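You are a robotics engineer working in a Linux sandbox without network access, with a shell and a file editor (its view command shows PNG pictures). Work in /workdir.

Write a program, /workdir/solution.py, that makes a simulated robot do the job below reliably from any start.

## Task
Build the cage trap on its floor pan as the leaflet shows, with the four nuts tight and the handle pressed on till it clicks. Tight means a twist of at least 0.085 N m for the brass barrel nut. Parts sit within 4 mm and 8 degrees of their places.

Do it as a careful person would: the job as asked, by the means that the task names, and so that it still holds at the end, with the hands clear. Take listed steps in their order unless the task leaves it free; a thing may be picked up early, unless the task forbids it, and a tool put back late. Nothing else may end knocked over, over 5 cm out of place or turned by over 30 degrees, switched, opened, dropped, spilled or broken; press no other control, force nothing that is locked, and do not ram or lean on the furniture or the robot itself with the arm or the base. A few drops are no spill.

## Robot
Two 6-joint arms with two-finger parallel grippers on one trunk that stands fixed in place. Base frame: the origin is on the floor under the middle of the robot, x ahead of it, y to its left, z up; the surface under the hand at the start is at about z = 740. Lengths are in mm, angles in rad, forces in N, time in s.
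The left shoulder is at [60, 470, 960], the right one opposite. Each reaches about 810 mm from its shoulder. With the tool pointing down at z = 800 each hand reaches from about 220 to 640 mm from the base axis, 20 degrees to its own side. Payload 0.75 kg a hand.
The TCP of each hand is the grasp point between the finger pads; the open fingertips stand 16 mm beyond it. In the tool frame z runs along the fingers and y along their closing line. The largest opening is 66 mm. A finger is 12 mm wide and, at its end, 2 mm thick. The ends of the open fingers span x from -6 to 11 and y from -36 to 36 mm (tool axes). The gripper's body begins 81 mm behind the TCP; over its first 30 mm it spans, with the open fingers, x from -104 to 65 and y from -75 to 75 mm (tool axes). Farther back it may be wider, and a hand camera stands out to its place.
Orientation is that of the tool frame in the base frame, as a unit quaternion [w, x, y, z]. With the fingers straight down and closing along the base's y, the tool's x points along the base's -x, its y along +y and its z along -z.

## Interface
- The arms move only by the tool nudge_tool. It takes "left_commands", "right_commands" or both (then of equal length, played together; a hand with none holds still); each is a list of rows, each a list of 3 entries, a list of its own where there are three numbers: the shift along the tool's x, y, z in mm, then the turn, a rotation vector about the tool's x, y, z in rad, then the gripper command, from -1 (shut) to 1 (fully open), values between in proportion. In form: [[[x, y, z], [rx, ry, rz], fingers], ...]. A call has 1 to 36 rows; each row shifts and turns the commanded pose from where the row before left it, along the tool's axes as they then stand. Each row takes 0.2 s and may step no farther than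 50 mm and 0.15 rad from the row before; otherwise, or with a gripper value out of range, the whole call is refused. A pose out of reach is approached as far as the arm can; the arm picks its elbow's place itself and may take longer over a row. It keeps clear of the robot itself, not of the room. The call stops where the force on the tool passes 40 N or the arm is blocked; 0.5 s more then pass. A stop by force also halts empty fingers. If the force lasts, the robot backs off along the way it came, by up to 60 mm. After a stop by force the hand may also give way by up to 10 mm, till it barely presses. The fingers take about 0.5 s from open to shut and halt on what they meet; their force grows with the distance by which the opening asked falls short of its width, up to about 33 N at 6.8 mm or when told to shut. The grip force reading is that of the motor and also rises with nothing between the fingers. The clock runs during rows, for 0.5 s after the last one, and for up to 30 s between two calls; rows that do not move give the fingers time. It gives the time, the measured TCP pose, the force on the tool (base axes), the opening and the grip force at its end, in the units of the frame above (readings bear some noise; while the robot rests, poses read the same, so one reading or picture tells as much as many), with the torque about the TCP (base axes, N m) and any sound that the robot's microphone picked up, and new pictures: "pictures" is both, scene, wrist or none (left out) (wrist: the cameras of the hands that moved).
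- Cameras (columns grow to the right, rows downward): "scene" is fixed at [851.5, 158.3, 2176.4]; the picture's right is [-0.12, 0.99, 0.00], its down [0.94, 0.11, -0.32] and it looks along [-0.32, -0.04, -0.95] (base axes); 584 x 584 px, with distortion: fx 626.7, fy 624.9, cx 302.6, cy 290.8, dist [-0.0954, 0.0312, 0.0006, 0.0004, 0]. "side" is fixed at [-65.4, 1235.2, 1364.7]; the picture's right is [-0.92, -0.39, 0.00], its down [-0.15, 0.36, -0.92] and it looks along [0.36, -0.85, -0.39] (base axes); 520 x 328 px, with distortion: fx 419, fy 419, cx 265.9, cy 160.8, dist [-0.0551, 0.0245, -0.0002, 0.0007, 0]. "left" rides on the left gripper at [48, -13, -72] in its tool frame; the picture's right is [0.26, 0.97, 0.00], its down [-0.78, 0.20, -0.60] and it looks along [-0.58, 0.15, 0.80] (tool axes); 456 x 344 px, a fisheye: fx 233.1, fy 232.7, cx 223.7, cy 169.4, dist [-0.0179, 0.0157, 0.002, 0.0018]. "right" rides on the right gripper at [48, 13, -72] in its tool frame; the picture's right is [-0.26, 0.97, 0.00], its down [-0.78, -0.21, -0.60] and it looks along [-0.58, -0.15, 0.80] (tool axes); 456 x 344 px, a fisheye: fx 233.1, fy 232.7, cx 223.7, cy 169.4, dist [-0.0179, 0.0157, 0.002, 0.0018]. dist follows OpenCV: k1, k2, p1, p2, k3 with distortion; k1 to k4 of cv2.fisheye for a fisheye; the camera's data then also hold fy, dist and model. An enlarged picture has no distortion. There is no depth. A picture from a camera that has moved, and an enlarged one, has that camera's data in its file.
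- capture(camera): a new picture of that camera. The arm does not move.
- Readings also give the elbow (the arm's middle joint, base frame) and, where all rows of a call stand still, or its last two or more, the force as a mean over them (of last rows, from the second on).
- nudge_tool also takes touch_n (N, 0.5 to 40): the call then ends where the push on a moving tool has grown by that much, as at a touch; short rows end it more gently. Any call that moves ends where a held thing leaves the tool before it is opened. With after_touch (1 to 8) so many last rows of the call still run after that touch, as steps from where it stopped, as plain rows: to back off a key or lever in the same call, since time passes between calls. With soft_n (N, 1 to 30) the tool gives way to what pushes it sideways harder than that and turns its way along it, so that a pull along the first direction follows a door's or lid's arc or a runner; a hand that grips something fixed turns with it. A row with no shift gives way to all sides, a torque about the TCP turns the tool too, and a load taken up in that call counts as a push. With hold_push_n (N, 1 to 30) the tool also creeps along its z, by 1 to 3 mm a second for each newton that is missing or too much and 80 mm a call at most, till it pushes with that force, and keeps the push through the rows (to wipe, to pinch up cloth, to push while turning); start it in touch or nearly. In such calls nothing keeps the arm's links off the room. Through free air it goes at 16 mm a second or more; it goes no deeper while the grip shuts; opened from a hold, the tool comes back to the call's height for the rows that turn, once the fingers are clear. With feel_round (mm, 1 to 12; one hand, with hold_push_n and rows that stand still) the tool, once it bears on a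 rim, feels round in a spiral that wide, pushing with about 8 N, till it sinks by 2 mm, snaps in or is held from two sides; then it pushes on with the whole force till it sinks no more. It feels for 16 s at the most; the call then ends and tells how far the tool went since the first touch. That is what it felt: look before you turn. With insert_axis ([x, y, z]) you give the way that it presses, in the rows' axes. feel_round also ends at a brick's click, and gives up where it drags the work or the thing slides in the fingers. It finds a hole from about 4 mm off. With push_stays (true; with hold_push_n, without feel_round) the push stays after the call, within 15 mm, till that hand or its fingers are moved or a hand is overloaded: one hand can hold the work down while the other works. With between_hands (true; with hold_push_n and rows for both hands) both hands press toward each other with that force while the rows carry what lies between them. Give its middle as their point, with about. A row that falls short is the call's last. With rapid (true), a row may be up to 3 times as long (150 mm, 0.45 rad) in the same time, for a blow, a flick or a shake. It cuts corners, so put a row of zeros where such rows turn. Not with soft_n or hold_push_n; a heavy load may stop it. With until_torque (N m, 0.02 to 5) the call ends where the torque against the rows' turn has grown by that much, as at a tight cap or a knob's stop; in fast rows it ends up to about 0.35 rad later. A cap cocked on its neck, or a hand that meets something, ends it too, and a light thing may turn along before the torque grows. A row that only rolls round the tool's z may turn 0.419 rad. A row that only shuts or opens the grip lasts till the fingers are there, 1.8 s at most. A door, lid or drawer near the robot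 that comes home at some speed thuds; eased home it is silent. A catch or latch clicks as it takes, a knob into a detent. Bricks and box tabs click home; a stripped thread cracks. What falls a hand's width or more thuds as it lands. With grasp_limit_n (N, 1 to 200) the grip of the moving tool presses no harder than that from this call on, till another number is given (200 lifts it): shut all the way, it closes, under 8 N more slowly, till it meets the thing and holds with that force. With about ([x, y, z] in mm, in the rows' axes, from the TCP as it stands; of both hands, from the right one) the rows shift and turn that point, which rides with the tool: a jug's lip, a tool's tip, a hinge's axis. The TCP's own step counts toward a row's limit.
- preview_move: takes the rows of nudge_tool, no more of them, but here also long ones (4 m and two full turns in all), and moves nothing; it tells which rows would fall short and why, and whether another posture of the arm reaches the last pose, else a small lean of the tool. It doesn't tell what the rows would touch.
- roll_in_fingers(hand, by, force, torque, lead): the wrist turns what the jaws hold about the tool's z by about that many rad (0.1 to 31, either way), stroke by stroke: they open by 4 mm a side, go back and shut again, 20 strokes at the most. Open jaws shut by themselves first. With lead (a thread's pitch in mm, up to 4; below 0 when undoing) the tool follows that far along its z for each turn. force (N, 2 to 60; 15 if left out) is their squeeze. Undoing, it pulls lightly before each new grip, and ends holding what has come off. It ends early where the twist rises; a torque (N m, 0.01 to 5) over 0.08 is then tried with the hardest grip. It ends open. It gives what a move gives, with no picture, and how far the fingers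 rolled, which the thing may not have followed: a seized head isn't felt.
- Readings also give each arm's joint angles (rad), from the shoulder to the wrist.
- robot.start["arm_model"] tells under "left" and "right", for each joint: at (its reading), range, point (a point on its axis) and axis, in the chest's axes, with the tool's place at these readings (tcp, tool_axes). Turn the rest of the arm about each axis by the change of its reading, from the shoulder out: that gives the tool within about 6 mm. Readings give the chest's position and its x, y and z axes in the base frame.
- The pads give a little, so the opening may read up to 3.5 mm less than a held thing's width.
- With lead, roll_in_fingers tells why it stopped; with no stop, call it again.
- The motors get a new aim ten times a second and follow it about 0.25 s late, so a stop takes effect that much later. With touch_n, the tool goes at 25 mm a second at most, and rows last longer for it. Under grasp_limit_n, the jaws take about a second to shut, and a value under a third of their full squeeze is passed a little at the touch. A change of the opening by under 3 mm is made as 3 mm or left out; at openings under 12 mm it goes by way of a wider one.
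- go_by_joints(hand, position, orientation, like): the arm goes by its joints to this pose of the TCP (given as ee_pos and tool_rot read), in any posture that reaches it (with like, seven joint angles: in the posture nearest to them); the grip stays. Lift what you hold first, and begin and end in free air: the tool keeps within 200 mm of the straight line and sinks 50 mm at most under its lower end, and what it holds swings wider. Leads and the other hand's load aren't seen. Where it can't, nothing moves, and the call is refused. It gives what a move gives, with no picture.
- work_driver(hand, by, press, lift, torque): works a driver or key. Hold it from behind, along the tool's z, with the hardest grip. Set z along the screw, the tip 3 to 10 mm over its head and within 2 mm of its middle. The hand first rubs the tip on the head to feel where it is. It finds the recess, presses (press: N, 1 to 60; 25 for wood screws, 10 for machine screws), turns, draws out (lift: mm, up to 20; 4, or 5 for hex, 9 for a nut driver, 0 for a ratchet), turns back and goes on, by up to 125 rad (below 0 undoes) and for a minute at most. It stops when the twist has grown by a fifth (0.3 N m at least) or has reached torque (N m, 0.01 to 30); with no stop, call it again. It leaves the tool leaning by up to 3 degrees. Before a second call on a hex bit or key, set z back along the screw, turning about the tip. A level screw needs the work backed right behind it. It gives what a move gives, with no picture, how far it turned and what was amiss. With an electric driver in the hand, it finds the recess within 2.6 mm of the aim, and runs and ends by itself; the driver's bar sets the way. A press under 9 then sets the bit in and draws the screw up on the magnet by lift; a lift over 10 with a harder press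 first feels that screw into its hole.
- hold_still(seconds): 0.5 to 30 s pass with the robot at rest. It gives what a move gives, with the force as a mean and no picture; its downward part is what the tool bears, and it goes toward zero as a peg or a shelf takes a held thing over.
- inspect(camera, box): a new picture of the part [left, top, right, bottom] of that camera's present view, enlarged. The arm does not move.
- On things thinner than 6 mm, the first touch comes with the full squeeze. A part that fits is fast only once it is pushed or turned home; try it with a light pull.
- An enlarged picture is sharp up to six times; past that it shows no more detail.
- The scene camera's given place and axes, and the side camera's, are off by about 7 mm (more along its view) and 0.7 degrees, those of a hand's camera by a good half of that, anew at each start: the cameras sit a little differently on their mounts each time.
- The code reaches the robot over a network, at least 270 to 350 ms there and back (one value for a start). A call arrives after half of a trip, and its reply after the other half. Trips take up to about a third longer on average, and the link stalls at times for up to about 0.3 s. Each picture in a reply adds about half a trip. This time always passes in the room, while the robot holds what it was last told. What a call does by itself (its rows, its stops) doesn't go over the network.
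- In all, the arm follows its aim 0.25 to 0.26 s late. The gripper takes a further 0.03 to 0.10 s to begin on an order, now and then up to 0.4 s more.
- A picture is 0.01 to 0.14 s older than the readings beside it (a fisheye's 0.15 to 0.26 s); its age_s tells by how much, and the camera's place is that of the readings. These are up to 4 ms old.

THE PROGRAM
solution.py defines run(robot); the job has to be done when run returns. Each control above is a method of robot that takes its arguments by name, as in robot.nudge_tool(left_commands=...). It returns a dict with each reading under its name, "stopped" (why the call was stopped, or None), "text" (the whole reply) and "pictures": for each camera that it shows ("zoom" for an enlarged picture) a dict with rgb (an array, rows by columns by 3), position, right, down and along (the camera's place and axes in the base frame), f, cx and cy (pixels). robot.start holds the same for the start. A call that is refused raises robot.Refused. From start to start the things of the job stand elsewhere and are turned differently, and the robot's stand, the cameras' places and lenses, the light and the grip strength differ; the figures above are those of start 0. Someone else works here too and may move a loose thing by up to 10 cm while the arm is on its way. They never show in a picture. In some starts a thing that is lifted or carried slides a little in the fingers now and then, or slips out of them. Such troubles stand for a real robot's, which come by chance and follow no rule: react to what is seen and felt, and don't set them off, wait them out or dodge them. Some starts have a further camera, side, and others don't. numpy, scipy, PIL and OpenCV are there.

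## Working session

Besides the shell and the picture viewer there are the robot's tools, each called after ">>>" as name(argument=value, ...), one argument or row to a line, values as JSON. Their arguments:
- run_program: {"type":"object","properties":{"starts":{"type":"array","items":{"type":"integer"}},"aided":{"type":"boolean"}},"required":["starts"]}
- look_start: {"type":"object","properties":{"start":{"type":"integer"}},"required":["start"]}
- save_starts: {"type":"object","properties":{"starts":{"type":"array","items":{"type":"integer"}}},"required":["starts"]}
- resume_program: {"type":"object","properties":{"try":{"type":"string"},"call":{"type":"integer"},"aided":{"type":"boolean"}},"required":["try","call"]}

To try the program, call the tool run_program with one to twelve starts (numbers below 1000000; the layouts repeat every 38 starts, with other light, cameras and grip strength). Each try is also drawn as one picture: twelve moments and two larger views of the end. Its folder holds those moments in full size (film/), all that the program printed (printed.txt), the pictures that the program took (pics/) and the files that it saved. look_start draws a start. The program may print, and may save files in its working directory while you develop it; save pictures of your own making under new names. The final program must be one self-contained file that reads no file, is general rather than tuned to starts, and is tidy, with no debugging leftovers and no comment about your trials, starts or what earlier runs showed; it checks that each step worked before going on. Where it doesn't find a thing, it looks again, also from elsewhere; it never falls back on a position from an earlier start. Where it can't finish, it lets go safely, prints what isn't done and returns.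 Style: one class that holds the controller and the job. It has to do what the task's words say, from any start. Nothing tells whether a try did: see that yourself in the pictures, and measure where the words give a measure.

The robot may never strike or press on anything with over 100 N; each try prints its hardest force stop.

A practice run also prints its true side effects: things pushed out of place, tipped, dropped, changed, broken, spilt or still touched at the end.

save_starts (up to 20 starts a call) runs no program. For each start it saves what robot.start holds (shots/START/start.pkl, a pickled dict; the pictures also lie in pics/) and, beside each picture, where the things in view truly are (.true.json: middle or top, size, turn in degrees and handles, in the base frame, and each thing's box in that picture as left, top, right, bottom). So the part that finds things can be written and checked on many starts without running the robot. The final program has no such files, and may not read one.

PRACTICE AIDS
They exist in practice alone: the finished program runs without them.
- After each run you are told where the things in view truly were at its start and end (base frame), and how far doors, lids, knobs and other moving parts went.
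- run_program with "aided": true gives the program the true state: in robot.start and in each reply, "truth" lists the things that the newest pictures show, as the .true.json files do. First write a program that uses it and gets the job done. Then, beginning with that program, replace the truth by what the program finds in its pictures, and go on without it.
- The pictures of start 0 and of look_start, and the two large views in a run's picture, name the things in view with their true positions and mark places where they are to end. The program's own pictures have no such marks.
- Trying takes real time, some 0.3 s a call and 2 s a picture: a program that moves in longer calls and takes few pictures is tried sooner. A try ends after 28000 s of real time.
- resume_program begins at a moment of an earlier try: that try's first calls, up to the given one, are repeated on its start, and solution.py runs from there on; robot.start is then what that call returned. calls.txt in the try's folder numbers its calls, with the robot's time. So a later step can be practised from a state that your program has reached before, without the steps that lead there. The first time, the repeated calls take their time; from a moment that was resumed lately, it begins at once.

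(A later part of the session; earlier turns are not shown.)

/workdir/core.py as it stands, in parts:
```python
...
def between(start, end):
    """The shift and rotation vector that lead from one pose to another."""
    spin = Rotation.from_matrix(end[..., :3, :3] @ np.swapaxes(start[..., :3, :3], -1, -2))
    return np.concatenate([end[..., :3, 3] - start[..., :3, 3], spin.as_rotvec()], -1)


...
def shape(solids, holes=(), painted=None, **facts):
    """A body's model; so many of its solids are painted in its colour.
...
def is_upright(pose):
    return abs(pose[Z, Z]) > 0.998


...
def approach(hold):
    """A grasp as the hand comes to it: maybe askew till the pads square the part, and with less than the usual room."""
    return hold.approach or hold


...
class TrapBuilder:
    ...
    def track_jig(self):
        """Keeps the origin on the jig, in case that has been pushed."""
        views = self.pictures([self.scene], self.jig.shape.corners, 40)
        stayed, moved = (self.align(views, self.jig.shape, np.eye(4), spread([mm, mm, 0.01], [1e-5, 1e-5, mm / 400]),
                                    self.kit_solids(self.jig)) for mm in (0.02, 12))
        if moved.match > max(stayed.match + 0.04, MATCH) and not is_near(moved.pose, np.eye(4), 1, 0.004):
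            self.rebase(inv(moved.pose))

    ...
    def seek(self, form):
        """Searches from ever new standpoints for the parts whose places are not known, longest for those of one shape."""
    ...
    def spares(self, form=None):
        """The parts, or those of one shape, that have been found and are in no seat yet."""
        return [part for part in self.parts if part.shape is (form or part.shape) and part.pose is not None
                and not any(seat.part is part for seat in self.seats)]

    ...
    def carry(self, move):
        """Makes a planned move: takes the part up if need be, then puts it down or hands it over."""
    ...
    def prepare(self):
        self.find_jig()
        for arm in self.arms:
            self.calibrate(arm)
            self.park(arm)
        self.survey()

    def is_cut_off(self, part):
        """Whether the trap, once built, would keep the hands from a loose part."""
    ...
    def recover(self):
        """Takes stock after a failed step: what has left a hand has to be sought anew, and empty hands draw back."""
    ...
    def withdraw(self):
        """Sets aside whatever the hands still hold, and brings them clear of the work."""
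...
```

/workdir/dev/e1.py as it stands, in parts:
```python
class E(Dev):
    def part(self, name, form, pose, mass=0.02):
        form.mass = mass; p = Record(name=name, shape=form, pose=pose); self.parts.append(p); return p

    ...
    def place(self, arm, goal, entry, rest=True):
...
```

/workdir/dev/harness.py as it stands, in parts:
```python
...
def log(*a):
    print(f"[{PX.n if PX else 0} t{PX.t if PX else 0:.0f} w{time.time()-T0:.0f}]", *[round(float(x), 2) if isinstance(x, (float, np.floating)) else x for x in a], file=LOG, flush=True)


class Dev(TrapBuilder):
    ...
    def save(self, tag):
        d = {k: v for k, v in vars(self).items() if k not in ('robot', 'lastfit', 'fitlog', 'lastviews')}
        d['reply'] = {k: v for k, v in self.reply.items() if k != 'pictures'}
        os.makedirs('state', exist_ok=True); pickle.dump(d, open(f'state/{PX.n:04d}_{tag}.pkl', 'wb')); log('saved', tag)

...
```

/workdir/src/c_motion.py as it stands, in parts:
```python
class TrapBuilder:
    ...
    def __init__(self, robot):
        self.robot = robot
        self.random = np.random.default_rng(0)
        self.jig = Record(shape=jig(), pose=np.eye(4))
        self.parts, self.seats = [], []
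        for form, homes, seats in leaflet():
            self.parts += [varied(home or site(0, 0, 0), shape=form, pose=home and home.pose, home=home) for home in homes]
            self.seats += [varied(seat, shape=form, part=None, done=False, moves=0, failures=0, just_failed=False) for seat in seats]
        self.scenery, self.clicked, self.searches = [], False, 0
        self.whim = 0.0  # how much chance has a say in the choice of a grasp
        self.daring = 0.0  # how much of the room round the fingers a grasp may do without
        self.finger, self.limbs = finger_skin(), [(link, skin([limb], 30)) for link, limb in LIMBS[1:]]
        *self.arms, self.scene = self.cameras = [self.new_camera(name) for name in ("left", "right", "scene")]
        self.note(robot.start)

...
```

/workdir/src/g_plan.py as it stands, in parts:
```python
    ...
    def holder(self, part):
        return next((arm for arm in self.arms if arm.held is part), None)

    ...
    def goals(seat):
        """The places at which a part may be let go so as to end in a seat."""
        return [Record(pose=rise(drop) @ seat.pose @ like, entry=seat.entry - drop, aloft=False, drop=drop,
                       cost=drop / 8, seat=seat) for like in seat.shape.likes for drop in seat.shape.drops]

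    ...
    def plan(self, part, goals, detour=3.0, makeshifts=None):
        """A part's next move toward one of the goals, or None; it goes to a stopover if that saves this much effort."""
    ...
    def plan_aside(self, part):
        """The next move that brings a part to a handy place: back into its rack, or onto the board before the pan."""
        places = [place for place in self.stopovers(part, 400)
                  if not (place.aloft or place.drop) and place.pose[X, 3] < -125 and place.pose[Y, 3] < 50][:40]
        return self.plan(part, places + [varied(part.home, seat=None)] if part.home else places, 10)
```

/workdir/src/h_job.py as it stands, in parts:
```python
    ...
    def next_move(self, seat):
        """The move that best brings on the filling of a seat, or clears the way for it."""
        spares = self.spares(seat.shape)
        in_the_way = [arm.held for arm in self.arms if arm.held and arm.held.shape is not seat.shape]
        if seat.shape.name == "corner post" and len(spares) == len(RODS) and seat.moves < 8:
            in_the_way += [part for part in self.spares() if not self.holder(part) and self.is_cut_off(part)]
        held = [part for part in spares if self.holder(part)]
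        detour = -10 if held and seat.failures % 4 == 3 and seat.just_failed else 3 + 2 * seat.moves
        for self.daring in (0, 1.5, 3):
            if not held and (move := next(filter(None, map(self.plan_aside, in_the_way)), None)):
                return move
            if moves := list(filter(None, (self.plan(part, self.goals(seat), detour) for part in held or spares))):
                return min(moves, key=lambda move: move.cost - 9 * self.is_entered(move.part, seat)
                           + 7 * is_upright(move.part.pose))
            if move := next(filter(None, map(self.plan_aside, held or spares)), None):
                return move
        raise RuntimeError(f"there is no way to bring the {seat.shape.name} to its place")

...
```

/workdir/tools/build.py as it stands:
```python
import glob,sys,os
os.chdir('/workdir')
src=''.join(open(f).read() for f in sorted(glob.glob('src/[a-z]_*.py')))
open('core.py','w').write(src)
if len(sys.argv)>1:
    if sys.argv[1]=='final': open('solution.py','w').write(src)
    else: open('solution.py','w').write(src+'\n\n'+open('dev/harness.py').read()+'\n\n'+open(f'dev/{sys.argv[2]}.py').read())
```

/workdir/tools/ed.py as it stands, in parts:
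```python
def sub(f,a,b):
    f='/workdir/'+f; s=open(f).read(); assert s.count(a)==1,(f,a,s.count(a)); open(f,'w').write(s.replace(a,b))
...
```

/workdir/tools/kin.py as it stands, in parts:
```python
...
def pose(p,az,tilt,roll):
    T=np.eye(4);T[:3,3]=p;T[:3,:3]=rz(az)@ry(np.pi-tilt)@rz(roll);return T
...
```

```bash
cd /workdir; cat src/b_kit.py
```

```text
# ---------------------------------------------------------------- the kit

TABLE = -18.0
BOARD = ((-199.7, 119.7), (-439.7, 439.7))
FIELD, CELL = ((-240, 190), (-490, 490)), 2  # where parts are sought, and on how fine a grid
BOARD_COLOUR = np.array([118.0, 94.0, 75.0])
RODS = ((52, 110), (52, -110), (-52, 110), (-52, -110))
PEGS = tuple((-85, -200 - 62 * k) for k in range(4))  # on which the posts stand ready
ROD_TOP, PEG_TOP = 122.0, 21.5
NUT_SEAT, THREAD = 111.0, 4.8  # the height of a tight nut, and how far above that the thread takes it
PITCH, TIGHT, SNAP = 0.8, 0.13, 3.0
PINCH = np.array([3.0, 0.0, 11.0])  # the middle of the pads' contact, in the tool frame
IN_PADS = np.array([1, 0, 1, 0, 1, 0])  # the components of a step that slide a part between the pads
UPRIGHT = np.eye(4)[None]
SEATED = (3.3, 0.12)  # how far off and askew a part may sit
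TRAP = solid(66, 123, (0, 111))

# The ranges of red over green, green over blue and green, in a picture balanced on the board.
YELLOW = ((0.95, 1.5), (1.6, 99), (45, 999))
RED = ((1.52, 99), (0.3, 99), (8, 999))
BLUE = ((0, 0.95), (0, 0.8), (20, 999))
GREEN = ((0, 0.9), (0.9, 1.7), (20, 999))
GREY = ((0.85, 1.1), (0.85, 1.1), (80, 999))
BLACK = ((0.75, 1.13), (0.8, 1.2), (2, 125))


def ground(points):
    """The height of the board or the table under each point."""
    low, high = np.transpose(BOARD)
    return np.where(((points[..., :2] > low) & (points[..., :2] < high)).all(-1), 0, TABLE)


def cells(points):
    """The index of each point in the grid over the field."""
    return tuple(((points[..., k].clip(low, high - CELL) - low) / CELL).round().astype(int) for k, (low, high) in enumerate(FIELD))


def is_upright(pose):
    return abs(pose[Z, Z]) > 0.998


def spun(poses, count, span=2 * np.pi):
    """Each pose in so many headings, evenly spread over a span."""
    return (turn(Z, np.arange(count) * span / count)[:, None] @ poses).reshape(-1, 4, 4)


def rack(x, y, half_length, yaw):
    """A wooden rack with a slot for one panel."""
    rails = [solid(half_length + 9, (2.2 * side, 9 * side), (0, 16)) for side in SIDES]
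    ends = [solid(((half_length + 1) * side, (half_length + 9) * side), 2.2, (0, 16)) for side in SIDES]
    return placed(shift([x, y, 0]) @ turn(Z, yaw), rails + ends)


def jig():
    """Everything that stays put: the board, the racks and the pan between its cleats."""
    solids = [solid(*BOARD, (TABLE, 0)), solid(65.7, 124.7, (0, 3)),
              solid(42, (47, 57), (3, 17)), *at(0, 82, solid(22, 22, (3, 8.5), Z)),
              *rack(20, 300, 102, np.pi / 2), *rack(85, 300, 102, np.pi / 2),
              *rack(-105, 385, 44, 0), *rack(-105, 315, 38, 0), *rack(-105, 245, 44, 0)]
    for side in SIDES:
        solids += at(73 * side, 0, solid(5.8, 39.8, (0, 7.9))) + at(0, 132 * side, solid(24.8, 5.8, (0, 7.9)))
        solids += at(52 * side, 0, solid(1.4, 102, (3, 7))) + at(0, 110 * side, solid(44, 1.4, (3, 7)))
        solids += at(24 * side, 20, solid(2, 2, (3, 13.5), Z))
        solids += at(45, -300 + 66 * side, solid(60, 5, (0, 12), edges="none"))
    for rod, peg in zip(RODS, PEGS):
        solids += at(*rod, solid(2.5, 2.5, (3, ROD_TOP - 1), Z, "sides")) + at(*peg, solid(2, 2, (0, PEG_TOP), Z, "none"))
    return shape(solids + at(-145, 122.5, solid(36, 36, (0, 8), edges="none")), [(0, 82, 8.5, 18)])


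def grasps(width, points, headings, lean, cost=0.0, frame=np.eye(4), depth=0.0, least=0):
    """The ways to pinch at each point: closing across a heading, and leaning along it by up to so many degrees."""
    tilts = [tilt for tilt in np.arange(-180, 180, 7.5) if least <= abs(tilt) <= lean]
    return [Record(width=width, cost=cost, room=0, approach=None, pose=shift(point) @ frame @ turn(Z, np.radians(heading))
                   @ turn(Y, np.radians(180 - tilt)) @ rise(depth) @ shift(-PINCH))
            for point in points for heading in headings for tilt in tilts]


def approach(hold):
    """A grasp as the hand comes to it: maybe askew till the pads square the part, and with less than the usual room."""
    return hold.approach or hold


def mesh_panel(name, half_length, height, colour, drops):
    frame = [solid(half_length, 1.5, (z, z + 3), X, "sides") for z in (0, height - 3)]
    frame += [solid((half_length * side, (half_length - 3) * side), 1.5, (0, height), Z, "sides") for side in SIDES]
    along = (half_length - 14) * np.sin(np.linspace(-1.4, 1.4, 7 if half_length > 60 else 3))
    return shape(frame + [solid(half_length - 4, 0.6, (4, height - 4), edges="none")], name=name, colour=colour,
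                 mass=4e-6 * half_length * height, likes=spun(UPRIGHT, 2), slotted=True, drops=drops,
                 grasps=grasps(3, grid(along, [0], [height - 16]), (0, 180), 90)
                 + grasps(3, grid(along, [0], [height - 8]), (0, 180), 90, 0.8),
                 rests=spun(turn(X, [0, np.pi / 2]), 24, np.pi))


def post():
    lips = [solid((7, 13), (2.1 * side, 7 * side), (0, 105)) for side in SIDES]
    holds = [hold for z, least in ((90, 0), (50, 37)) for hold in
             grasps(20, [(0, -3, z)], (0, 180), 120, least=least) + grasps(20, [(3, 0, z)], (90, -90), 120, least=least)
             + grasps(24, [(1.5, -1.5, z)], (45, -135), 90, 1.5, depth=4, least=least)]
    return shape([solid(7, 7, (0, 105))] + lips + placed(turn(Z, -np.pi / 2), lips), [(0, 0, 0, 3.2), (0, 0, 105, 3.2)],
                 name="corner post", colour=GREY, mass=0.05, likes=UPRIGHT, drops=(0, 10), grasps=holds,
                 twins=shift([3, -3, 0]) @ spun(UPRIGHT, 4) @ shift([-3, 3, 0]),
                 rests=spun(np.r_[UPRIGHT, turn(Y, np.pi / 2) @ turn(Z, np.radians([0, 45, 90, 180, 270]))], 36))


def roof():
    solids = [solid(46, (104, 120), (0, 3)), solid(46, (-106, -94), (0, 3)), solid(12, (-94, 104), (0, 3)),
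              solid(7.8, (0, 40), (3, 20)), *at(0, 20, solid(4, 4, (20, 31.5), Z)),
              *at(0, -52, solid(2, 2, (3, 21.5), Z))]
    for side in SIDES:
        solids += [solid((46 * side, 63 * side), 120, (0, 3)), solid((2.5 * side, 6.3 * side), (-93, -87), (3, 11)),
                   solid((13 * side, 45 * side), (-93, 103), (0.5, 1.5), edges="none")]
    return shape(solids, [(x, y, z, 3.5) for x, y in RODS for z in (0, 3)],
                 name="roof", colour=GREY, mass=0.1, likes=UPRIGHT, rests=spun(UPRIGHT, 120),
                 grasps=grasps(16, grid([0], (7, 33), [13]), (90, -90), 53) + grasps(40, [(0, 20, 13)], (0, 180), 75))


def treadle():
    return shape([solid(34, 42.5, (0, 2)), solid(16, (39.5, 42.5), (2, 24))],
                 [(24 * side, 27.5, 2, 3.1) for side in SIDES], name="treadle", colour=YELLOW, mass=0.02,
                 likes=UPRIGHT, lean=0.07, drops=(0, 3, 6), rests=spun(UPRIGHT, 48),
                 grasps=grasps(3, grid((-7, 0), [41], [12.5]), (0, 180), 53)
                 + grasps(3, grid((-10, 0, 10), [41], [18]), (0, 180), 68, 0.5)
                 + grasps(32, grid([0], [41], (12.5, 18)), (90, -90), 68, 1.0))


def shutter():
    return shape([solid(44, 1.5, (0, 100)), solid(20, 1.5, (100, 135))], name="shutter", colour=RED, mass=0.03,
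                 likes=spun(UPRIGHT, 2), slotted=True, drops=(0, 8), rests=spun(turn(X, [0, np.pi / 2]), 48),
                 grasps=grasps(3, [(0, 0, 126), (-11, 0, 122), (11, 0, 122), (-28, 0, 80), (28, 0, 80)], (0, 180), 90))


def cup():
    return shape([solid(17, 17, (0, 26), Z)], [(0, 0, 26, 15.5)], name="bait cup", colour=RED, mass=0.01, squeeze=12,
                 likes=spun(UPRIGHT, 24), round=True, lean=0.12, drops=(0, 3),
                 grasps=grasps(34, [(0, 0, 19)], range(0, 360, 30), 60)
                 + grasps(34, [(0, 0, 23)], range(0, 360, 15), 83, 0.5, least=30),
                 rests=np.r_[UPRIGHT, spun(turn(Y, [0.35, 0.7, 1.1, np.pi / 2]), 16)])


def nut():
    return shape([solid(7, 7, (0.8, 15.2), Z), solid(6.4, 6.4, (0, 16), Z)], [(0, 0, 0, 3.05), (0, 0, 16, 3.05)],
                 name="nut", colour=YELLOW, mass=0.015, round=True,
                 likes=spun(np.array([np.eye(4), rise(16) @ turn(Y, np.pi)]), 24),
                 grasps=grasps(14, [(0, 0, 10)], range(0, 360, 30), 53) + grasps(14, [(0, 0, 8)], (0, 180), 180, 0.3, depth=-2.5),
                 rests=np.r_[UPRIGHT, spun(turn(Y, [np.pi / 2]), 12, np.pi)])


def lever():
    return shape([solid(6.9, 6.9, (0, 15.7), Z), solid(1.2, (-50, -7), (1.6, 4), Y, "sides"),
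                  solid(1.2, (-53.2, -50.8), (4, 15), Z)], [(0, 0, 0, 2.6), (0, 0, 15.7, 2.6)],
                 name="lever", colour=BLUE, mass=0.01, likes=UPRIGHT, painted=1, twins=spun(UPRIGHT, 10),
                 grasps=grasps(14, [(0, 0, 10)], (60, 90, 120, 240, 270, 300), 75)
                 + grasps(14, [(0, 0, 11)], (0, 30, 150, 180, 210, 330), 135, 0.3, depth=-2.5),
                 rests=spun(np.r_[turn(Y, [0, np.pi / 2, -np.pi / 2]), turn(X, [-0.45])], 36))


def handle():
    """A bar with rounded edges on a round socket."""
    core, radius, bar = np.array([(-4.7, 4.7), (-35.6, 35.6), (18.6, 25.8)]), 4, []
    for axis in (X, Y, Z):
        bar.append(solid(*(core + np.outer(np.eye(3)[axis], SIDES) * (radius + 0.1)), edges="none"))
        spans = [[ends] if k == axis else np.add.outer(ends, [-radius, radius]) for k, ends in enumerate(core)]
        bar += [solid(*extents, axis, "sides") for extents in itertools.product(*spans)]
    return shape(bar + [solid(8.7, 8.7, (0, 14.6), Z)], name="handle", colour=BLACK, mass=0.02, likes=spun(UPRIGHT, 2),
                 grasps=grasps(18, [(0, 0, 22)], (90, -90), 90) + grasps(18, grid([0], (-28, 28), [22]), (90, -90), 90, 2)
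                 + grasps(17, [(0, 0, 6)], (0, 180), 180, 1, least=90)
                 + grasps(15, grid([0], (-28, 28), [22.5]), (90, -90), 180, frame=turn(Y, np.pi / 2)), drops=(SNAP,),
                 rests=np.r_[spun(UPRIGHT, 18, np.pi), spun(turn(X, [-0.3, 0, 0.3]) @ turn(Y, np.pi / 2), 36)])


def site(x, y, z, entry=0.0, quarters=0):
    """A part's place, turned by so many quarters; going down, the part enters it this far above."""
    return Record(pose=shift([x, y, z]) @ turn(Z, quarters * np.pi / 2), entry=entry, aloft=False, drop=0, cost=0)


def leaflet():
    """The steps in their order: a part's shape, the places that the jig has for it, and its seats in the trap."""
    return [
        (treadle(), [site(-145, 122.5, 8, 8)], [site(0, -7.5, 3, 11)]),
        (cup(), [None], [site(0, 82, 3, 5.5)]),
        (mesh_panel("bait guard", 38, 62, GREY, (0,)), [site(-105, 315, 0, 16)], [site(0, 52, 3, 14)]),
        (post(), [site(*peg, 0, PEG_TOP) for peg in PEGS],
         [site(x, y, 3, ROD_TOP - 3, quarters) for (x, y), quarters in zip(RODS, (-1, 2, 0, 1))]),
        (mesh_panel("long panel", 102, 100, GREEN, (0, 8, 16, 25, 35)), [site(x, 300, 0, 16, 1) for x in (20, 85)],
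         [site(x, 0, 7, 101, 1) for x in (52, -52)]),
        (mesh_panel("end panel", 44, 100, GREEN, (0, 8, 16)), [site(-105, 385, 0, 16)], [site(0, 110, 7, 101)]),
        (roof(), [site(45, -300, 12)], [site(0, 0, 108, ROD_TOP - 108)]),
        (nut(), [None] * 4, [site(x, y, NUT_SEAT + THREAD, ROD_TOP - NUT_SEAT - THREAD) for x, y in RODS]),
        (handle(), [None], [site(0, 20, 128, 12)]),
        (lever(), [None], [site(0, -52, 111, 18.5)]),
        (shutter(), [site(-105, 245, 0, 16)], [site(0, -110, 7, 120)]),
    ]


# ---------------------------------------------------------------- the robot

LINKS = ((Z, (0, 0, 0)), (Y, (0, 0, 0)), (Y, (59.55, 0, 300)), (Z, (0, 0, 300)), (Y, (0, 0, 0)), (Z, (0, 0, 199.7)))
JOINT_LOW = np.array([-2.2, -1.6, 0.40, -2.6, 0.25, -2.98])
JOINT_HIGH = np.array([2.2, 1.21, 2.75, 2.6, 2.13, 2.98])
MASSES = ((1, 0.9, (42, 0, 210)), (2, 0.35, (0, 0, 120)), (3, 0.45, (0, 0, -45)), (5, 0.9, (-8, 0, -115)))  # link, kg
SAG = np.array([0, 2.3, 1.9, 10, 7, 10]) * 1e-3  # rad that a joint yields for each N m
STICTION = np.array([2.5, 5.5, 5.2, 1.8, 2.4, 2]) * 1e-3  # rad by which a moving joint trails its command
STICTION_GAIN = np.array([0, 1.1, 0, 0, 0, 0]) * 1e-3  # and what each N m adds to that
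LEAST_STEP = np.array([3, 3, 5, 7, 7, 20]) * 1e-4  # rad; a joint that is to move less is not pushed fully
# An arm misses its aim by the tool's wander, and by each joint's unforeseen sag and friction.
MISS_SIZE = np.r_[[1.1] * 3, np.array([4, 4, 4, 0.6, 1, 1, 1.5, 2, 1, 0.8, 2.5, 1.5, 1, 1, 1]) * 1e-3]
MISS_MEMORY = np.repeat([0.82, 0.97, 0.99], 6)  # the share of each that lasts from row to row
WIDE = 66.0
BACK, HOVER = 50.0, 15.0  # how far a hand stands off before a grip, and a part above its entry
LEAN = 0.22  # the most that a hand may lean away from a grasp so as to reach it
PLAYS = {20: 0.0, 12: 0.4, 7: 2.0}  # how much wider than a part the jaws may come to it, and how awkward that is
MATCH = 0.41  # the share of its edges that has to show for a body to count as seen
JITTER = spread(0.12, 0.0006)  # what the readings leave open of a camera's pose
SHOVE = spread([7, 7, 0], [0, 0, 0.2])  # what a knock does to a resting part


def chain(joints):
    """The frame after each joint, from the shoulder; the last one is the tool's."""
    frames = [np.eye(4)]
    for k, (axis, offset) in enumerate(LINKS):
        frames.append(frames[-1] @ shift(offset) @ turn(axis, joints[..., k]))
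    return np.stack(frames[1:], -3)


def hinges(frames):
    """A point on each joint's axis, and that axis."""
    return frames[..., :3, 3], np.stack([frames[..., k, :3, axis] for k, (axis, _) in enumerate(LINKS)], -2)


def jacobian(frames):
    """The tool's step for a radian of each joint, one in each row."""
    pivots, axes = hinges(frames)
    return np.concatenate([np.cross(axes, pivots[..., -1:, :] - pivots), axes], -1)


def unchain(tools):
    """The joint angles for tool poses in the shoulder's frame; out of reach the arm is stretched."""
    (ahead, _, up), forearm, hand = LINKS[2][1], LINKS[3][1][Z], LINKS[5][1][Z]
    upper, bend = np.hypot(ahead, up), np.arctan2(ahead, up)
    x, y, z = np.moveaxis(apply(tools, np.array([0, 0, -hand])), -1, 0)
    elbow = np.arccos(np.clip((x * x + y * y + z * z - upper ** 2 - forearm ** 2) / (2 * upper * forearm), -1, 1))
    waist = np.arctan2(y, x)
    lean = np.arctan2(np.hypot(x, y), z) - np.arctan2(forearm * np.sin(elbow), upper + forearm * np.cos(elbow))
    wrist = turn(Y, -lean - elbow) @ turn(Z, -waist) @ tools
    return np.stack([waist, lean - bend, elbow + bend, np.arctan2(wrist[..., 1, 2], wrist[..., 0, 2]),
                     np.arccos(np.clip(wrist[..., 2, 2], -1, 1)), np.arctan2(wrist[..., 2, 1], -wrist[..., 2, 0])], -1)


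def shortfall(tools):
    """By how much the wrist is out of reach for tool poses in the shoulder's frame."""
    wrists = apply(tools, -np.array(LINKS[5][1]))
    far = norm(wrists, axis=-1)
    return far - 605.8 * np.cos(np.maximum(np.arccos(wrists[..., Z] / far) - 1.37, 0.14))


def leaned(tools, most):
    """Tool poses in the shoulder's frame, turned about the pinch by up to this angle till they are in reach."""
    lack = shortfall(tools)
    if not most or lack.max() < 0:
        return tools
    pinch = apply(tools, PINCH)
    step = np.concatenate([0 * pinch, most * unit(np.cross(tools[..., :3, Z], pinch))], -1)
    gain = np.maximum(lack - shortfall(motion(step, pinch) @ tools), 1e-6)
    return motion(step * np.clip(lack / gain, 0, 1)[..., None], pinch) @ tools


def gravity_torque(joints, load):
    """The torque (N m) that the arm's weight and a load (kg) put on each joint."""
    frames = chain(joints)
    pivots, axes = hinges(frames)
    torque = np.zeros(joints.shape)
    for link, mass, centre in MASSES + ((5, load, PINCH),):
        levers = apply(frames[..., link, :, :], np.array(centre))[..., None, :] - pivots
        torque[..., :link + 1] += (np.cross(levers, [0, 0, -9.81e-3 * mass]) * axes).sum(-1)[..., :link + 1]
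    return torque


def finger_section(z):
    """A finger's span in x, and in y from its tip's inner face, at this z of the tool."""
    stations = ((-80, -24, 22, 8, 30), (-55, -28, 28, 8, 30), (-35, -21, 20, 5.5, 26), (16, -2.5, 8.5, 0, 2))
    heights, *spans = np.transpose(stations)
    return np.reshape([np.interp(z, heights, span) for span in spans], (2, 2))


def finger_solids(opening):
    """Boxes that enclose both fingers."""
    solids = []
    for back, front in itertools.pairwise((-80, -55, -48, -41, -34, -27, -20, -13, -6, 1, 9, 16.5)):
        both = np.c_[finger_section(back), finger_section(front)]
        x, y = np.c_[both.min(1), both.max(1)]
        solids += [solid(x, side * (y + opening / 2), (back, front)) for side in SIDES]
    return solids


def finger_skin():
    """Points on the shut finger at +y, closer together toward its tip."""
    slices = [(z, solid(*finger_section(z), (z, z))) for z in (16, 12, 7, 1, -6, -14, -23, -33, -44, -56, -70)]
    return np.concatenate([np.unique(skin([section], 4 + (16 - z) / 7), axis=0) for z, section in slices])


def palm_skin(side):
    """Points on the hand's body, so close together at its front that no rod fits between them."""
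    fine, coarse = (skin(PALM + LENS[side], spacing) for spacing in (10, 16))
    return np.r_[fine[fine[:, Z] > -80], coarse[coarse[:, Z] < -80]]


THROAT = grid([3], np.linspace(-0.5, 0.5, 9), range(-30, -70, -6))  # the space between jaws that are 1 mm open
PALM = [solid((-23, 21), 76, (-110, -79)), solid((-39, 28), 30, (-138, -88)), solid((-70, -39), 16, (-140, -112)),
        solid((-114, -65), 27, (-147, -99))]
LENS = {side: [solid((20, 64), (4 * side, -28 * side), (-94, -66))] for side in SIDES}
LIMBS = ((1, solid((-30, 85), 45, (0, 330))), (2, solid(25, 40, (0, 180))), (3, solid(24, 48, (-120, 22))),
         (4, solid((-25, 42), 36, (0, 62))))
STAND = [solid((-400, 175), 610, (760, 836)), solid((-260, -140), 60, (836, 1800), Z)]  # in the robot's base frame
STAND += [solid((-30, 150), (380 * side, 560 * side), (836, 985), Z) for side in SIDES]
ROOM = [solid((-245, 700), 900, (TABLE - 40, TABLE)), solid((160, 500), 380, (TABLE, 60)),
        solid((180, 500), 380, (60, 150)), solid((205, 500), 380, (150, 320)), solid((20, 320), (-760, -470), (TABLE, 35))]
```

```bash
cd /workdir; cat tools/ed.py | head -30; python3 - <<'E'
import sys; sys.path.insert(0,'tools')
from ed import *
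sub('src/h_job.py','''        for self.daring in (0, 1.5, 3):
            if not held and (move := next(filter(None, map(self.plan_aside, in_the_way)), None)):
                return move
            if moves''','''        for part, self.daring in itertools.product([] if held else in_the_way, DARING):
            if move := self.plan_aside(part):
                return move
        for self.daring in DARING:
            if moves''')
sub('src/b_kit.py','''MATCH = 0.41''','''DARING = (0, 1.5, 3)  # how much of the room round the fingers a grasp may do without, if need be
MATCH = 0.41''')
sub('src/c_motion.py','''        self.daring = 0.0  # how much of the room round the fingers a grasp may do without
''','''        self.daring = DARING[0]
''')
E
python3 tools/build.py; cd tools; (OMP_NUM_THREADS=1 timeout 550 python3 mock.py 14 &  OMP_NUM_THREADS=1 timeout 550 python3 mock.py 16; wait)
```

```text
def sub(f,a,b):
    f='/workdir/'+f; s=open(f).read(); assert s.count(a)==1,(f,a,s.count(a)); open(f,'w').write(s.replace(a,b))
def span(f,a,b,new):
    f='/workdir/'+f; s=open(f).read(); assert s.count(a)==1,(f,a); i=s.index(a); j=s.index(b,i) if b else len(s); open(f,'w').write(s[:i]+new+s[j:])
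14 (50, -50) OK sim 1031 calls 444 pics 152 cpu 38 plan 29 route 5  |trea L3 |cup R |guar L |post Ldown~0.21/-6.0[lever] Rdown L,  R,  R,  R |pane L,  L |pane L |roof R |nut Rdown L (l2.0/23),  R (r2.0/23),  R (l5.2/0),  R (r5.2/0) |hand Rair L3.0 |leve Rdown R |shut Lair R
16 (50, -50) OK sim 1020 calls 437 pics 152 cpu 42 plan 33 route 4  |trea L3 |cup R |guar L |post Rair~0.50/-5.5[handle] Ldown[handle] Ldown~0.22/-0.1[lever] Rdown L,  R,  R,  R |pane L8,  L |pane L |roof R |nut Rdown L (l2.1/30),  R (r2.1/30),  R (l5.2/0),  R (r5.2/0) |hand L3.0 |leve R |shut Lair R
```

```bash
cd /workdir; cat > dev/hard.py <<'E'
def run(robot):
    b = Dev(robot)
    try:
        b.prepare(); b.save('prep')
        for form in {p.shape.name: p.shape for p in b.parts if not p.home}.values():
            seat = next(s for s in b.seats if s.shape is form)
            fails = 0
            for k in range(8):
                try:
                    b.track_jig(); b.seek(form); b.whim = .5 * fails; b.daring = 0
                    hard = [p for p in b.spares(form) if b.holder(p)]
                    hard = hard or [p for p in b.spares(form) if b.is_cut_off(p) or not (m := b.plan(p, b.goals(seat))) or m.hold.approach or not is_upright(p.pose) and p.pose[X, 3] < -185]
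                    if not hard: break
                    log('===== HARD', form.name, hard[0].pose[:3, 3], hard[0].pose[:3, 2])
                    for b.daring in DARING:
                        if m := b.plan_aside(hard[0]): break
                    else: raise RuntimeError('no way')
                    log('PLAN', m.arm.name, 'z', (m.part.pose @ approach(m.hold).pose)[:3, 2], 'skew', between(m.hold.pose, approach(m.hold).pose), 'room', m.hold.room, b.daring, '->', m.place.aloft, m.place.pose[:3, 3], m.place.pose[:3, 2])
                    b.carry(m)
                except RuntimeError:
                    fails += 1
                    with contextlib.suppress(RuntimeError): b.recover()
                    if fails > 3: break
        b.withdraw()
    except Exception:
        log(traceback.format_exc()); print(traceback.format_exc()[-300:])
    log('END')
E
python3 tools/build.py dev hard
```

```text
(no output)
```

>>> run_program(
  starts=[14,16,48,4,5,19,39,2],
  aided=true,
)

```text
start 14: the program ran to its end; ended at 569 s after 301 calls; force stops 0; side effects: none; picture: runs/021_start14/film.png
truly, at the start (base frame, mm): yellow treadle middle [375.0, 132.0, 778.0], turned -90.0 degrees; orange bait cup middle [357.0, -171.0, 771.0], turned 93.0 degrees; grooved corner post middle [438.0, -193.0, 810.0], turned -90.0 degrees; grooved corner post middle [438.0, -255.0, 810.0], turned -90.0 degrees; grooved corner post middle [438.0, -317.0, 810.0], turned -90.0 degrees; grooved corner post middle [438.0, -379.0, 810.0], turned -90.0 degrees; long green side panel middle [605.0, 310.0, 808.0], turned -90.0 degrees; long green side panel middle [540.0, 310.0, 808.0], turned -90.0 degrees; green end panel middle [415.0, 395.0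, 808.0], turned 0.0 degrees; low grey bait guard middle [415.0, 325.0, 789.0], turned 0.0 degrees; red drop shutter middle [415.0, 252.0, 825.0], turned 0.0 degrees; trap roof middle [565.0, -290.0, 786.0], turned -90.0 degrees; blue trigger lever middle [627.0, 106.0, 766.0], turned 131.0 degrees; brass barrel nut middle [553.0, -142.0, 766.0], turned -62.0 degrees; brass barrel nut middle [396.0, -325.0, 766.0], turned 105.0 degrees; brass barrel nut middle [354.0, -395.0, 766.0], turned -168.0 degrees
truly, at the end (base frame, mm): yellow treadle middle [375.0, 132.0, 778.0], turned -90.0 degrees; orange bait cup middle [373.0, -131.0, 771.0], turned 85.0 degrees; grooved corner post middle [438.0, -193.0, 810.0], turned -90.0 degrees; grooved corner post middle [438.0, -255.0, 810.0], turned -90.0 degrees; grooved corner post middle [438.0, -317.0, 810.0], turned -90.0 degrees; grooved corner post middle [438.0, -379.0, 810.0], turned -90.0 degrees; long green side panel middle [605.0, 310.0, 808.0], turned -90.0 degrees; long green side panel middle [540.0, 310.0, 808.0], turned -90.0 degrees; green end panel middle [415.0, 395.0, 808.0], turned 0.0 degrees; low grey bait guard middle [415.0, 325.0, 789.0], turned 0.0 degrees; red drop shutter middle [415.0, 252.0, 825.0], turned 0.0 degrees; trap roof middle [565.0, -290.0, 786.0], turned -90.0 degrees; blue trigger lever middle [627.0, 106.0, 766.0], turned 130.0 degrees; brass barrel nut middle [553.0, -142.0, 766.0], turned -62.0 degrees; brass barrel nut middle [396.0, -325.0, 766.0], turned 105.0 degrees; brass barrel nut middle [354.0, -395.0, 766.0], turned -168.0 degrees

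start 16: the program did not end by itself; ended at 145 s after 74 calls; force stops 0; side effects: none; picture: runs/021_start16/film.png
truly, at the start (base frame, mm): yellow treadle middle [375.0, 133.0, 778.0], turned -90.0 degrees; orange bait cup middle [334.0, -90.0, 771.0], turned 96.0 degrees; grooved corner post middle [438.0, -193.0, 810.0], turned -90.0 degrees; grooved corner post middle [438.0, -255.0, 810.0], turned -90.0 degrees; grooved corner post middle [438.0, -317.0, 810.0], turned -90.0 degrees; grooved corner post middle [438.0, -379.0, 810.0], turned -90.0 degrees; long green side panel middle [605.0, 310.0, 808.0], turned -90.0 degrees; long green side panel middle [540.0, 310.0, 808.0], turned -90.0 degrees; green end panel middle [415.0, 395.0, 808.0], turned 0.0 degrees; low grey bait guard middle [415.0, 325.0, 789.0], turned 0.0 degrees; red drop shutter middle [415.0, 252.0, 825.0], turned 0.0 degrees; trap roof middle [565.0, -290.0, 786.0], turned -90.0 degrees; blue trigger lever middle [640.0, 175.0, 766.0], turned 11.0 degrees; brass barrel nut middle [474.0, -181.0, 766.0], turned -105.0 degrees; brass barrel nut middle [377.0, -347.0, 766.0], turned -13.0 degrees; brass barrel nut middle [480.0, -257.0, 766.0], turned -150.0 degrees
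truly, at the end (base frame, mm): yellow treadle middle [375.0, 133.0, 778.0], turned -90.0 degrees; orange bait cup middle [334.0, -90.0, 771.0], turned 96.0 degrees; grooved corner post middle [438.0, -193.0, 810.0], turned -90.0 degrees; grooved corner post middle [438.0, -255.0, 810.0], turned -90.0 degrees; grooved corner post middle [438.0, -317.0, 810.0], turned -90.0 degrees; grooved corner post middle [438.0, -379.0, 810.0], turned -90.0 degrees; long green side panel middle [605.0, 310.0, 808.0], turned -90.0 degrees; long green side panel middle [540.0, 310.0, 808.0], turned -90.0 degrees; green end panel middle [415.0, 395.0, 808.0], turned 0.0 degrees; low grey bait guard middle [415.0, 325.0, 789.0], turned 0.0 degrees; red drop shutter middle [415.0, 252.0, 825.0], turned 0.0 degrees; trap roof middle [565.0, -290.0, 786.0], turned -90.0 degrees; blue trigger lever middle [640.0, 175.0, 766.0], turned 11.0 degrees; brass barrel nut middle [474.0, -181.0, 766.0], turned -105.0 degrees; brass barrel nut middle [377.0, -347.0, 766.0], turned -13.0 degrees; brass barrel nut middle [480.0, -257.0, 766.0], turned -150.0 degrees

start 48: the program ran to its end; ended at 637 s after 337 calls; force stops 1, the hardest at 43 N; side effects: none; picture: runs/021_start48/film.png
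truly, at the start (base frame, mm): yellow treadle middle [375.0, 82.0, 778.0], turned -90.0 degrees; orange bait cup middle [398.0, -22.0, 771.0], turned 59.0 degrees; grooved corner post middle [438.0, -243.0, 810.0], turned -90.0 degrees; grooved corner post middle [438.0, -305.0, 810.0], turned -90.0 degrees; grooved corner post middle [438.0, -367.0, 810.0], turned -90.0 degrees; grooved corner post middle [438.0, -429.0, 810.0], turned -90.0 degrees; long green side panel middle [605.0, 260.0, 808.0], turned -90.0 degrees; long green side panel middle [540.0, 260.0, 808.0], turned -90.0 degrees; green end panel middle [415.0, 345.0, 808.0], turned 0.0 degrees; low grey bait guard middle [415.0, 275.0, 789.0], turned 0.0 degrees; red drop shutter middle [415.0, 202.0, 825.0], turned 0.0 degrees; trap roof middle [565.0, -340.0, 786.0], turned -90.0 degrees; blue trigger lever middle [293.0, -91.0, 745.0], turned -87.0 degrees; brass barrel nut middle [371.0, -177.0, 766.0], turned 126.0 degrees; brass barrel nut middle [405.0, -367.0, 766.0], turned -72.0 degrees; brass barrel nut middle [473.0, -463.0, 766.0], turned 80.0 degrees
truly, at the end (base frame, mm): yellow treadle middle [375.0, 83.0, 778.0], turned -90.0 degrees; orange bait cup middle [349.0, -252.0, 771.0], turned -3.0 degrees; grooved corner post middle [438.0, -243.0, 810.0], turned -90.0 degrees; grooved corner post middle [438.0, -305.0, 810.0], turned -90.0 degrees; grooved corner post middle [438.0, -367.0, 810.0], turned -90.0 degrees; grooved corner post middle [438.0, -429.0, 810.0], turned -90.0 degrees; long green side panel middle [605.0, 260.0, 808.0], turned -90.0 degrees; long green side panel middle [540.0, 260.0, 808.0], turned -90.0 degrees; green end panel middle [415.0, 345.0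, 808.0], turned 0.0 degrees; low grey bait guard middle [415.0, 275.0, 789.0], turned 0.0 degrees; red drop shutter middle [415.0, 202.0, 825.0], turned 0.0 degrees; trap roof middle [565.0, -340.0, 786.0], turned -90.0 degrees; blue trigger lever middle [350.0, -136.0, 763.0], turned -140.0 degrees; brass barrel nut middle [371.0, -177.0, 766.0], turned 126.0 degrees; brass barrel nut middle [405.0, -367.0, 766.0], turned -72.0 degrees; brass barrel nut middle [473.0, -463.0, 766.0], turned 80.0 degrees

start 4: the program ran to its end; ended at 589 s after 291 calls; force stops 0; side effects: none; picture: runs/021_start4/film.png
truly, at the start (base frame, mm): yellow treadle middle [325.0, 233.0, 778.0], turned -90.0 degrees; orange bait cup middle [291.0, 151.0, 771.0], turned 16.0 degrees; grooved corner post middle [388.0, -93.0, 810.0], turned -90.0 degrees; grooved corner post middle [388.0, -155.0, 810.0], turned -90.0 degrees; grooved corner post middle [388.0, -217.0, 810.0], turned -90.0 degrees; grooved corner post middle [388.0, -279.0, 810.0], turned -90.0 degrees; long green side panel middle [555.0, 410.0, 808.0], turned -90.0 degrees; long green side panel middle [490.0, 410.0, 808.0], turned -90.0 degrees; green end panel middle [365.0, 495.0, 808.0], turned 0.0 degrees; low grey bait guard middle [365.0, 425.0, 789.0], turned 0.0 degrees; red drop shutter middle [365.0, 352.0, 825.0], turned 0.0 degrees; trap roof middle [515.0, -190.0, 786.0], turned -90.0 degrees; blue trigger lever middle [251.0, -33.0, 745.0], turned 88.0 degrees; brass barrel nut middle [263.0, 44.0, 748.0], turned -144.0 degrees; brass barrel nut middle [320.0, -176.0, 766.0], turned 159.0 degrees; brass barrel nut middle [400.0, -317.0, 766.0], turned 7.0 degrees
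truly, at the end (base frame, mm): yellow treadle middle [325.0, 233.0, 778.0], turned -90.0 degrees; orange bait cup middle [324.0, 92.0, 771.0], turned -135.0 degrees; grooved corner post middle [388.0, -93.0, 810.0], turned -90.0 degrees; grooved corner post middle [388.0, -155.0, 810.0], turned -90.0 degrees; grooved corner post middle [388.0, -217.0, 810.0], turned -90.0 degrees; grooved corner post middle [388.0, -279.0, 810.0], turned -90.0 degrees; long green side panel middle [555.0, 410.0, 808.0], turned -90.0 degrees; long green side panel middle [490.0, 410.0, 808.0], turned -90.0 degrees; green end panel middle [365.0, 495.0, 808.0], turned 0.0 degrees; low grey bait guard middle [365.0, 425.0, 789.0], turned 0.0 degrees; red drop shutter middle [365.0, 352.0, 825.0], turned 0.0 degrees; trap roof middle [515.0, -190.0, 786.0], turned -90.0 degrees; blue trigger lever middle [342.0, -30.0, 763.0], turned 73.0 degrees; brass barrel nut middle [372.0, 99.0, 766.0], turned 75.0 degrees; brass barrel nut middle [320.0, -176.0, 766.0], turned 159.0 degrees; brass barrel nut middle [400.0, -317.0, 766.0], turned 7.0 degrees

start 5: the program ran to its end; ended at 471 s after 246 calls; force stops 0; side effects: none; picture: runs/021_start5/film.png
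truly, at the start (base frame, mm): yellow treadle middle [425.0, 82.0, 778.0], turned -90.0 degrees; orange bait cup middle [671.0, -75.0, 771.0], turned -178.0 degrees; grooved corner post middle [488.0, -243.0, 810.0], turned -90.0 degrees; grooved corner post middle [488.0, -305.0, 810.0], turned -90.0 degrees; grooved corner post middle [488.0, -367.0, 810.0], turned -90.0 degrees; grooved corner post middle [488.0, -429.0, 810.0], turned -90.0 degrees; long green side panel middle [655.0, 260.0, 808.0], turned -90.0 degrees; long green side panel middle [590.0, 260.0, 808.0], turned -90.0 degrees; green end panel middle [465.0, 345.0, 808.0], turned 0.0 degrees; low grey bait guard middle [465.0, 275.0, 789.0], turned 0.0 degrees; red drop shutter middle [465.0, 202.0, 825.0], turned 0.0 degrees; trap roof middle [615.0, -340.0, 786.0], turned -90.0 degrees; blue trigger lever middle [401.0, -76.0, 766.0], turned -109.0 degrees; brass barrel nut middle [381.0, -235.0, 766.0], turned 89.0 degrees; brass barrel nut middle [396.0, -468.0, 766.0], turned 44.0 degrees; brass barrel nut middle [410.0, -323.0, 766.0], turned -118.0 degrees
truly, at the end (base frame, mm): yellow treadle middle [425.0, 83.0, 778.0], turned -90.0 degrees; orange bait cup middle [398.0, -164.0, 771.0], turned -15.0 degrees; grooved corner post middle [488.0, -243.0, 810.0], turned -90.0 degrees; grooved corner post middle [488.0, -305.0, 810.0], turned -90.0 degrees; grooved corner post middle [488.0, -367.0, 810.0], turned -90.0 degrees; grooved corner post middle [488.0, -429.0, 810.0], turned -90.0 degrees; long green side panel middle [655.0, 260.0, 808.0], turned -90.0 degrees; long green side panel middle [590.0, 260.0, 808.0], turned -90.0 degrees; green end panel middle [465.0,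 345.0, 808.0], turned 0.0 degrees; low grey bait guard middle [465.0, 275.0, 789.0], turned 0.0 degrees; red drop shutter middle [465.0, 202.0, 825.0], turned 0.0 degrees; trap roof middle [615.0, -340.0, 786.0], turned -90.0 degrees; blue trigger lever middle [401.0, -76.0, 766.0], turned -109.0 degrees; brass barrel nut middle [381.0, -235.0, 766.0], turned 89.0 degrees; brass barrel nut middle [396.0, -468.0, 766.0], turned 44.0 degrees; brass barrel nut middle [410.0, -323.0, 766.0], turned -118.0 degrees

start 19: the program ran to its end; ended at 456 s after 250 calls; force stops 0; side effects: none; picture: runs/021_start19/film.png
truly, at the start (base frame, mm): yellow treadle middle [375.0, 33.0, 778.0], turned -90.0 degrees; orange bait cup middle [374.0, -305.0, 771.0], turned 166.0 degrees; grooved corner post middle [438.0, -293.0, 810.0], turned -90.0 degrees; grooved corner post middle [438.0, -355.0, 810.0], turned -90.0 degrees; grooved corner post middle [438.0, -417.0, 810.0], turned -90.0 degrees; grooved corner post middle [438.0, -479.0, 810.0], turned -90.0 degrees; long green side panel middle [605.0, 210.0, 808.0], turned -90.0 degrees; long green side panel middle [540.0, 210.0, 808.0], turned -90.0 degrees; green end panel middle [415.0, 295.0, 808.0], turned 0.0 degrees; low grey bait guard middle [415.0, 225.0, 789.0], turned 0.0 degrees; red drop shutter middle [415.0, 152.0, 825.0], turned 0.0 degrees; trap roof middle [565.0, -390.0, 786.0], turned -90.0 degrees; blue trigger lever middle [307.0, -58.0, 748.0], turned 82.0 degrees; brass barrel nut middle [310.0, -413.0, 746.0], turned 104.0 degrees; brass barrel nut middle [395.0, -384.0, 766.0], turned -172.0 degrees; brass barrel nut middle [479.0, -351.0, 766.0], turned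 -61.0 degrees
truly, at the end (base frame, mm): yellow treadle middle [375.0, 33.0, 778.0], turned -90.0 degrees; orange bait cup middle [350.0, -299.0, 771.0], turned 124.0 degrees; grooved corner post middle [438.0, -293.0, 810.0], turned -90.0 degrees; grooved corner post middle [438.0, -355.0, 810.0], turned -90.0 degrees; grooved corner post middle [438.0, -417.0, 810.0], turned -90.0 degrees; grooved corner post middle [438.0, -479.0, 810.0], turned -90.0 degrees; long green side panel middle [605.0, 210.0, 808.0], turned -90.0 degrees; long green side panel middle [540.0, 210.0, 808.0], turned -90.0 degrees; green end panel middle [415.0, 295.0, 808.0], turned 0.0 degrees; low grey bait guard middle [415.0, 225.0, 789.0], turned 0.0 degrees; red drop shutter middle [415.0, 152.0, 825.0], turned 0.0 degrees; trap roof middle [565.0, -390.0, 786.0], turned -90.0 degrees; blue trigger lever middle [307.0, -58.0, 748.0], turned 82.0 degrees; brass barrel nut middle [341.0, -405.0, 764.0], turned -137.0 degrees; brass barrel nut middle [395.0, -384.0, 766.0], turned -172.0 degrees; brass barrel nut middle [479.0, -351.0, 766.0], turned -61.0 degrees

start 39: the program did not end by itself; ended at 144 s after 72 calls; force stops 0; side effects: none; picture: runs/021_start39/film.png
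truly, at the start (base frame, mm): yellow treadle middle [375.0, 232.0, 778.0], turned -90.0 degrees; orange bait cup middle [300.0, 121.0, 760.0], turned -56.0 degrees; grooved corner post middle [438.0, -93.0, 810.0], turned -90.0 degrees; grooved corner post middle [438.0, -155.0, 810.0], turned -90.0 degrees; grooved corner post middle [438.0, -217.0, 810.0], turned -90.0 degrees; grooved corner post middle [438.0, -279.0, 810.0], turned -90.0 degrees; long green side panel middle [605.0, 410.0, 808.0], turned -90.0 degrees; long green side panel middle [540.0, 410.0, 808.0], turned -90.0 degrees; green end panel middle [415.0, 495.0, 808.0], turned 0.0 degrees; low grey bait guard middle [415.0, 425.0, 789.0], turned 0.0 degrees; red drop shutter middle [415.0, 352.0, 825.0], turned 0.0 degrees; trap roof middle [565.0, -190.0, 786.0], turned -90.0 degrees; blue trigger lever middle [638.0, 128.0, 766.0], turned -26.0 degrees; brass barrel nut middle [313.0, -39.0, 748.0], turned 142.0 degrees; brass barrel nut middle [371.0, -194.0, 766.0], turned 165.0 degrees; brass barrel nut middle [475.0, -158.0, 766.0], turned 40.0 degrees
truly, at the end (base frame, mm): yellow treadle middle [375.0, 232.0, 778.0], turned -90.0 degrees; orange bait cup middle [300.0, 121.0, 760.0], turned -56.0 degrees; grooved corner post middle [438.0, -93.0, 810.0], turned -90.0 degrees; grooved corner post middle [438.0, -155.0, 810.0], turned -90.0 degrees; grooved corner post middle [438.0, -217.0, 810.0], turned -90.0 degrees; grooved corner post middle [438.0, -279.0, 810.0], turned -90.0 degrees; long green side panel middle [605.0, 410.0, 808.0], turned -90.0 degrees; long green side panel middle [540.0, 410.0, 808.0], turned -90.0 degrees; green end panel middle [415.0, 495.0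, 808.0], turned 0.0 degrees; low grey bait guard middle [415.0, 425.0, 789.0], turned 0.0 degrees; red drop shutter middle [415.0, 352.0, 825.0], turned 0.0 degrees; trap roof middle [565.0, -190.0, 786.0], turned -90.0 degrees; blue trigger lever middle [638.0, 128.0, 766.0], turned -26.0 degrees; brass barrel nut middle [313.0, -39.0, 748.0], turned 142.0 degrees; brass barrel nut middle [371.0, -194.0, 766.0], turned 165.0 degrees; brass barrel nut middle [475.0, -158.0, 766.0], turned 40.0 degrees

start 2: the program did not end by itself; ended at 149 s after 69 calls; force stops 0; side effects: none; picture: runs/021_start2/film.png
truly, at the start (base frame, mm): yellow treadle middle [425.0, 32.0, 778.0], turned -90.0 degrees; orange bait cup middle [444.0, -166.0, 771.0], turned 119.0 degrees; grooved corner post middle [488.0, -293.0, 810.0], turned -90.0 degrees; grooved corner post middle [488.0, -355.0, 810.0], turned -90.0 degrees; grooved corner post middle [488.0, -417.0, 810.0], turned -90.0 degrees; grooved corner post middle [488.0, -479.0, 810.0], turned -90.0 degrees; long green side panel middle [655.0, 210.0, 808.0], turned -90.0 degrees; long green side panel middle [590.0, 210.0, 808.0], turned -90.0 degrees; green end panel middle [465.0, 295.0, 808.0], turned 0.0 degrees; low grey bait guard middle [465.0, 225.0, 789.0], turned 0.0 degrees; red drop shutter middle [465.0, 152.0, 825.0], turned 0.0 degrees; trap roof middle [615.0, -390.0, 786.0], turned -90.0 degrees; blue trigger lever middle [387.0, -305.0, 766.0], turned -157.0 degrees; brass barrel nut middle [377.0, -216.0, 766.0], turned -17.0 degrees; brass barrel nut middle [444.0, -396.0, 766.0], turned 103.0 degrees; brass barrel nut middle [408.0, -501.0, 766.0], turned 108.0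 degrees
truly, at the end (base frame, mm): yellow treadle middle [425.0, 32.0, 778.0], turned -90.0 degrees; orange bait cup middle [444.0, -166.0, 771.0], turned 119.0 degrees; grooved corner post middle [488.0, -293.0, 810.0], turned -90.0 degrees; grooved corner post middle [488.0, -355.0, 810.0], turned -90.0 degrees; grooved corner post middle [488.0, -417.0, 810.0], turned -90.0 degrees; grooved corner post middle [488.0, -479.0, 810.0], turned -90.0 degrees; long green side panel middle [655.0, 210.0, 808.0], turned -90.0 degrees; long green side panel middle [590.0, 210.0, 808.0], turned -90.0 degrees; green end panel middle [465.0, 295.0, 808.0], turned 0.0 degrees; low grey bait guard middle [465.0, 225.0, 789.0], turned 0.0 degrees; red drop shutter middle [465.0, 152.0, 825.0], turned 0.0 degrees; trap roof middle [615.0, -390.0, 786.0], turned -90.0 degrees; blue trigger lever middle [387.0, -305.0, 766.0], turned -157.0 degrees; brass barrel nut middle [377.0, -216.0, 766.0], turned -17.0 degrees; brass barrel nut middle [444.0, -396.0, 766.0], turned 103.0 degrees; brass barrel nut middle [408.0, -501.0, 766.0], turned 108.0 degrees
```

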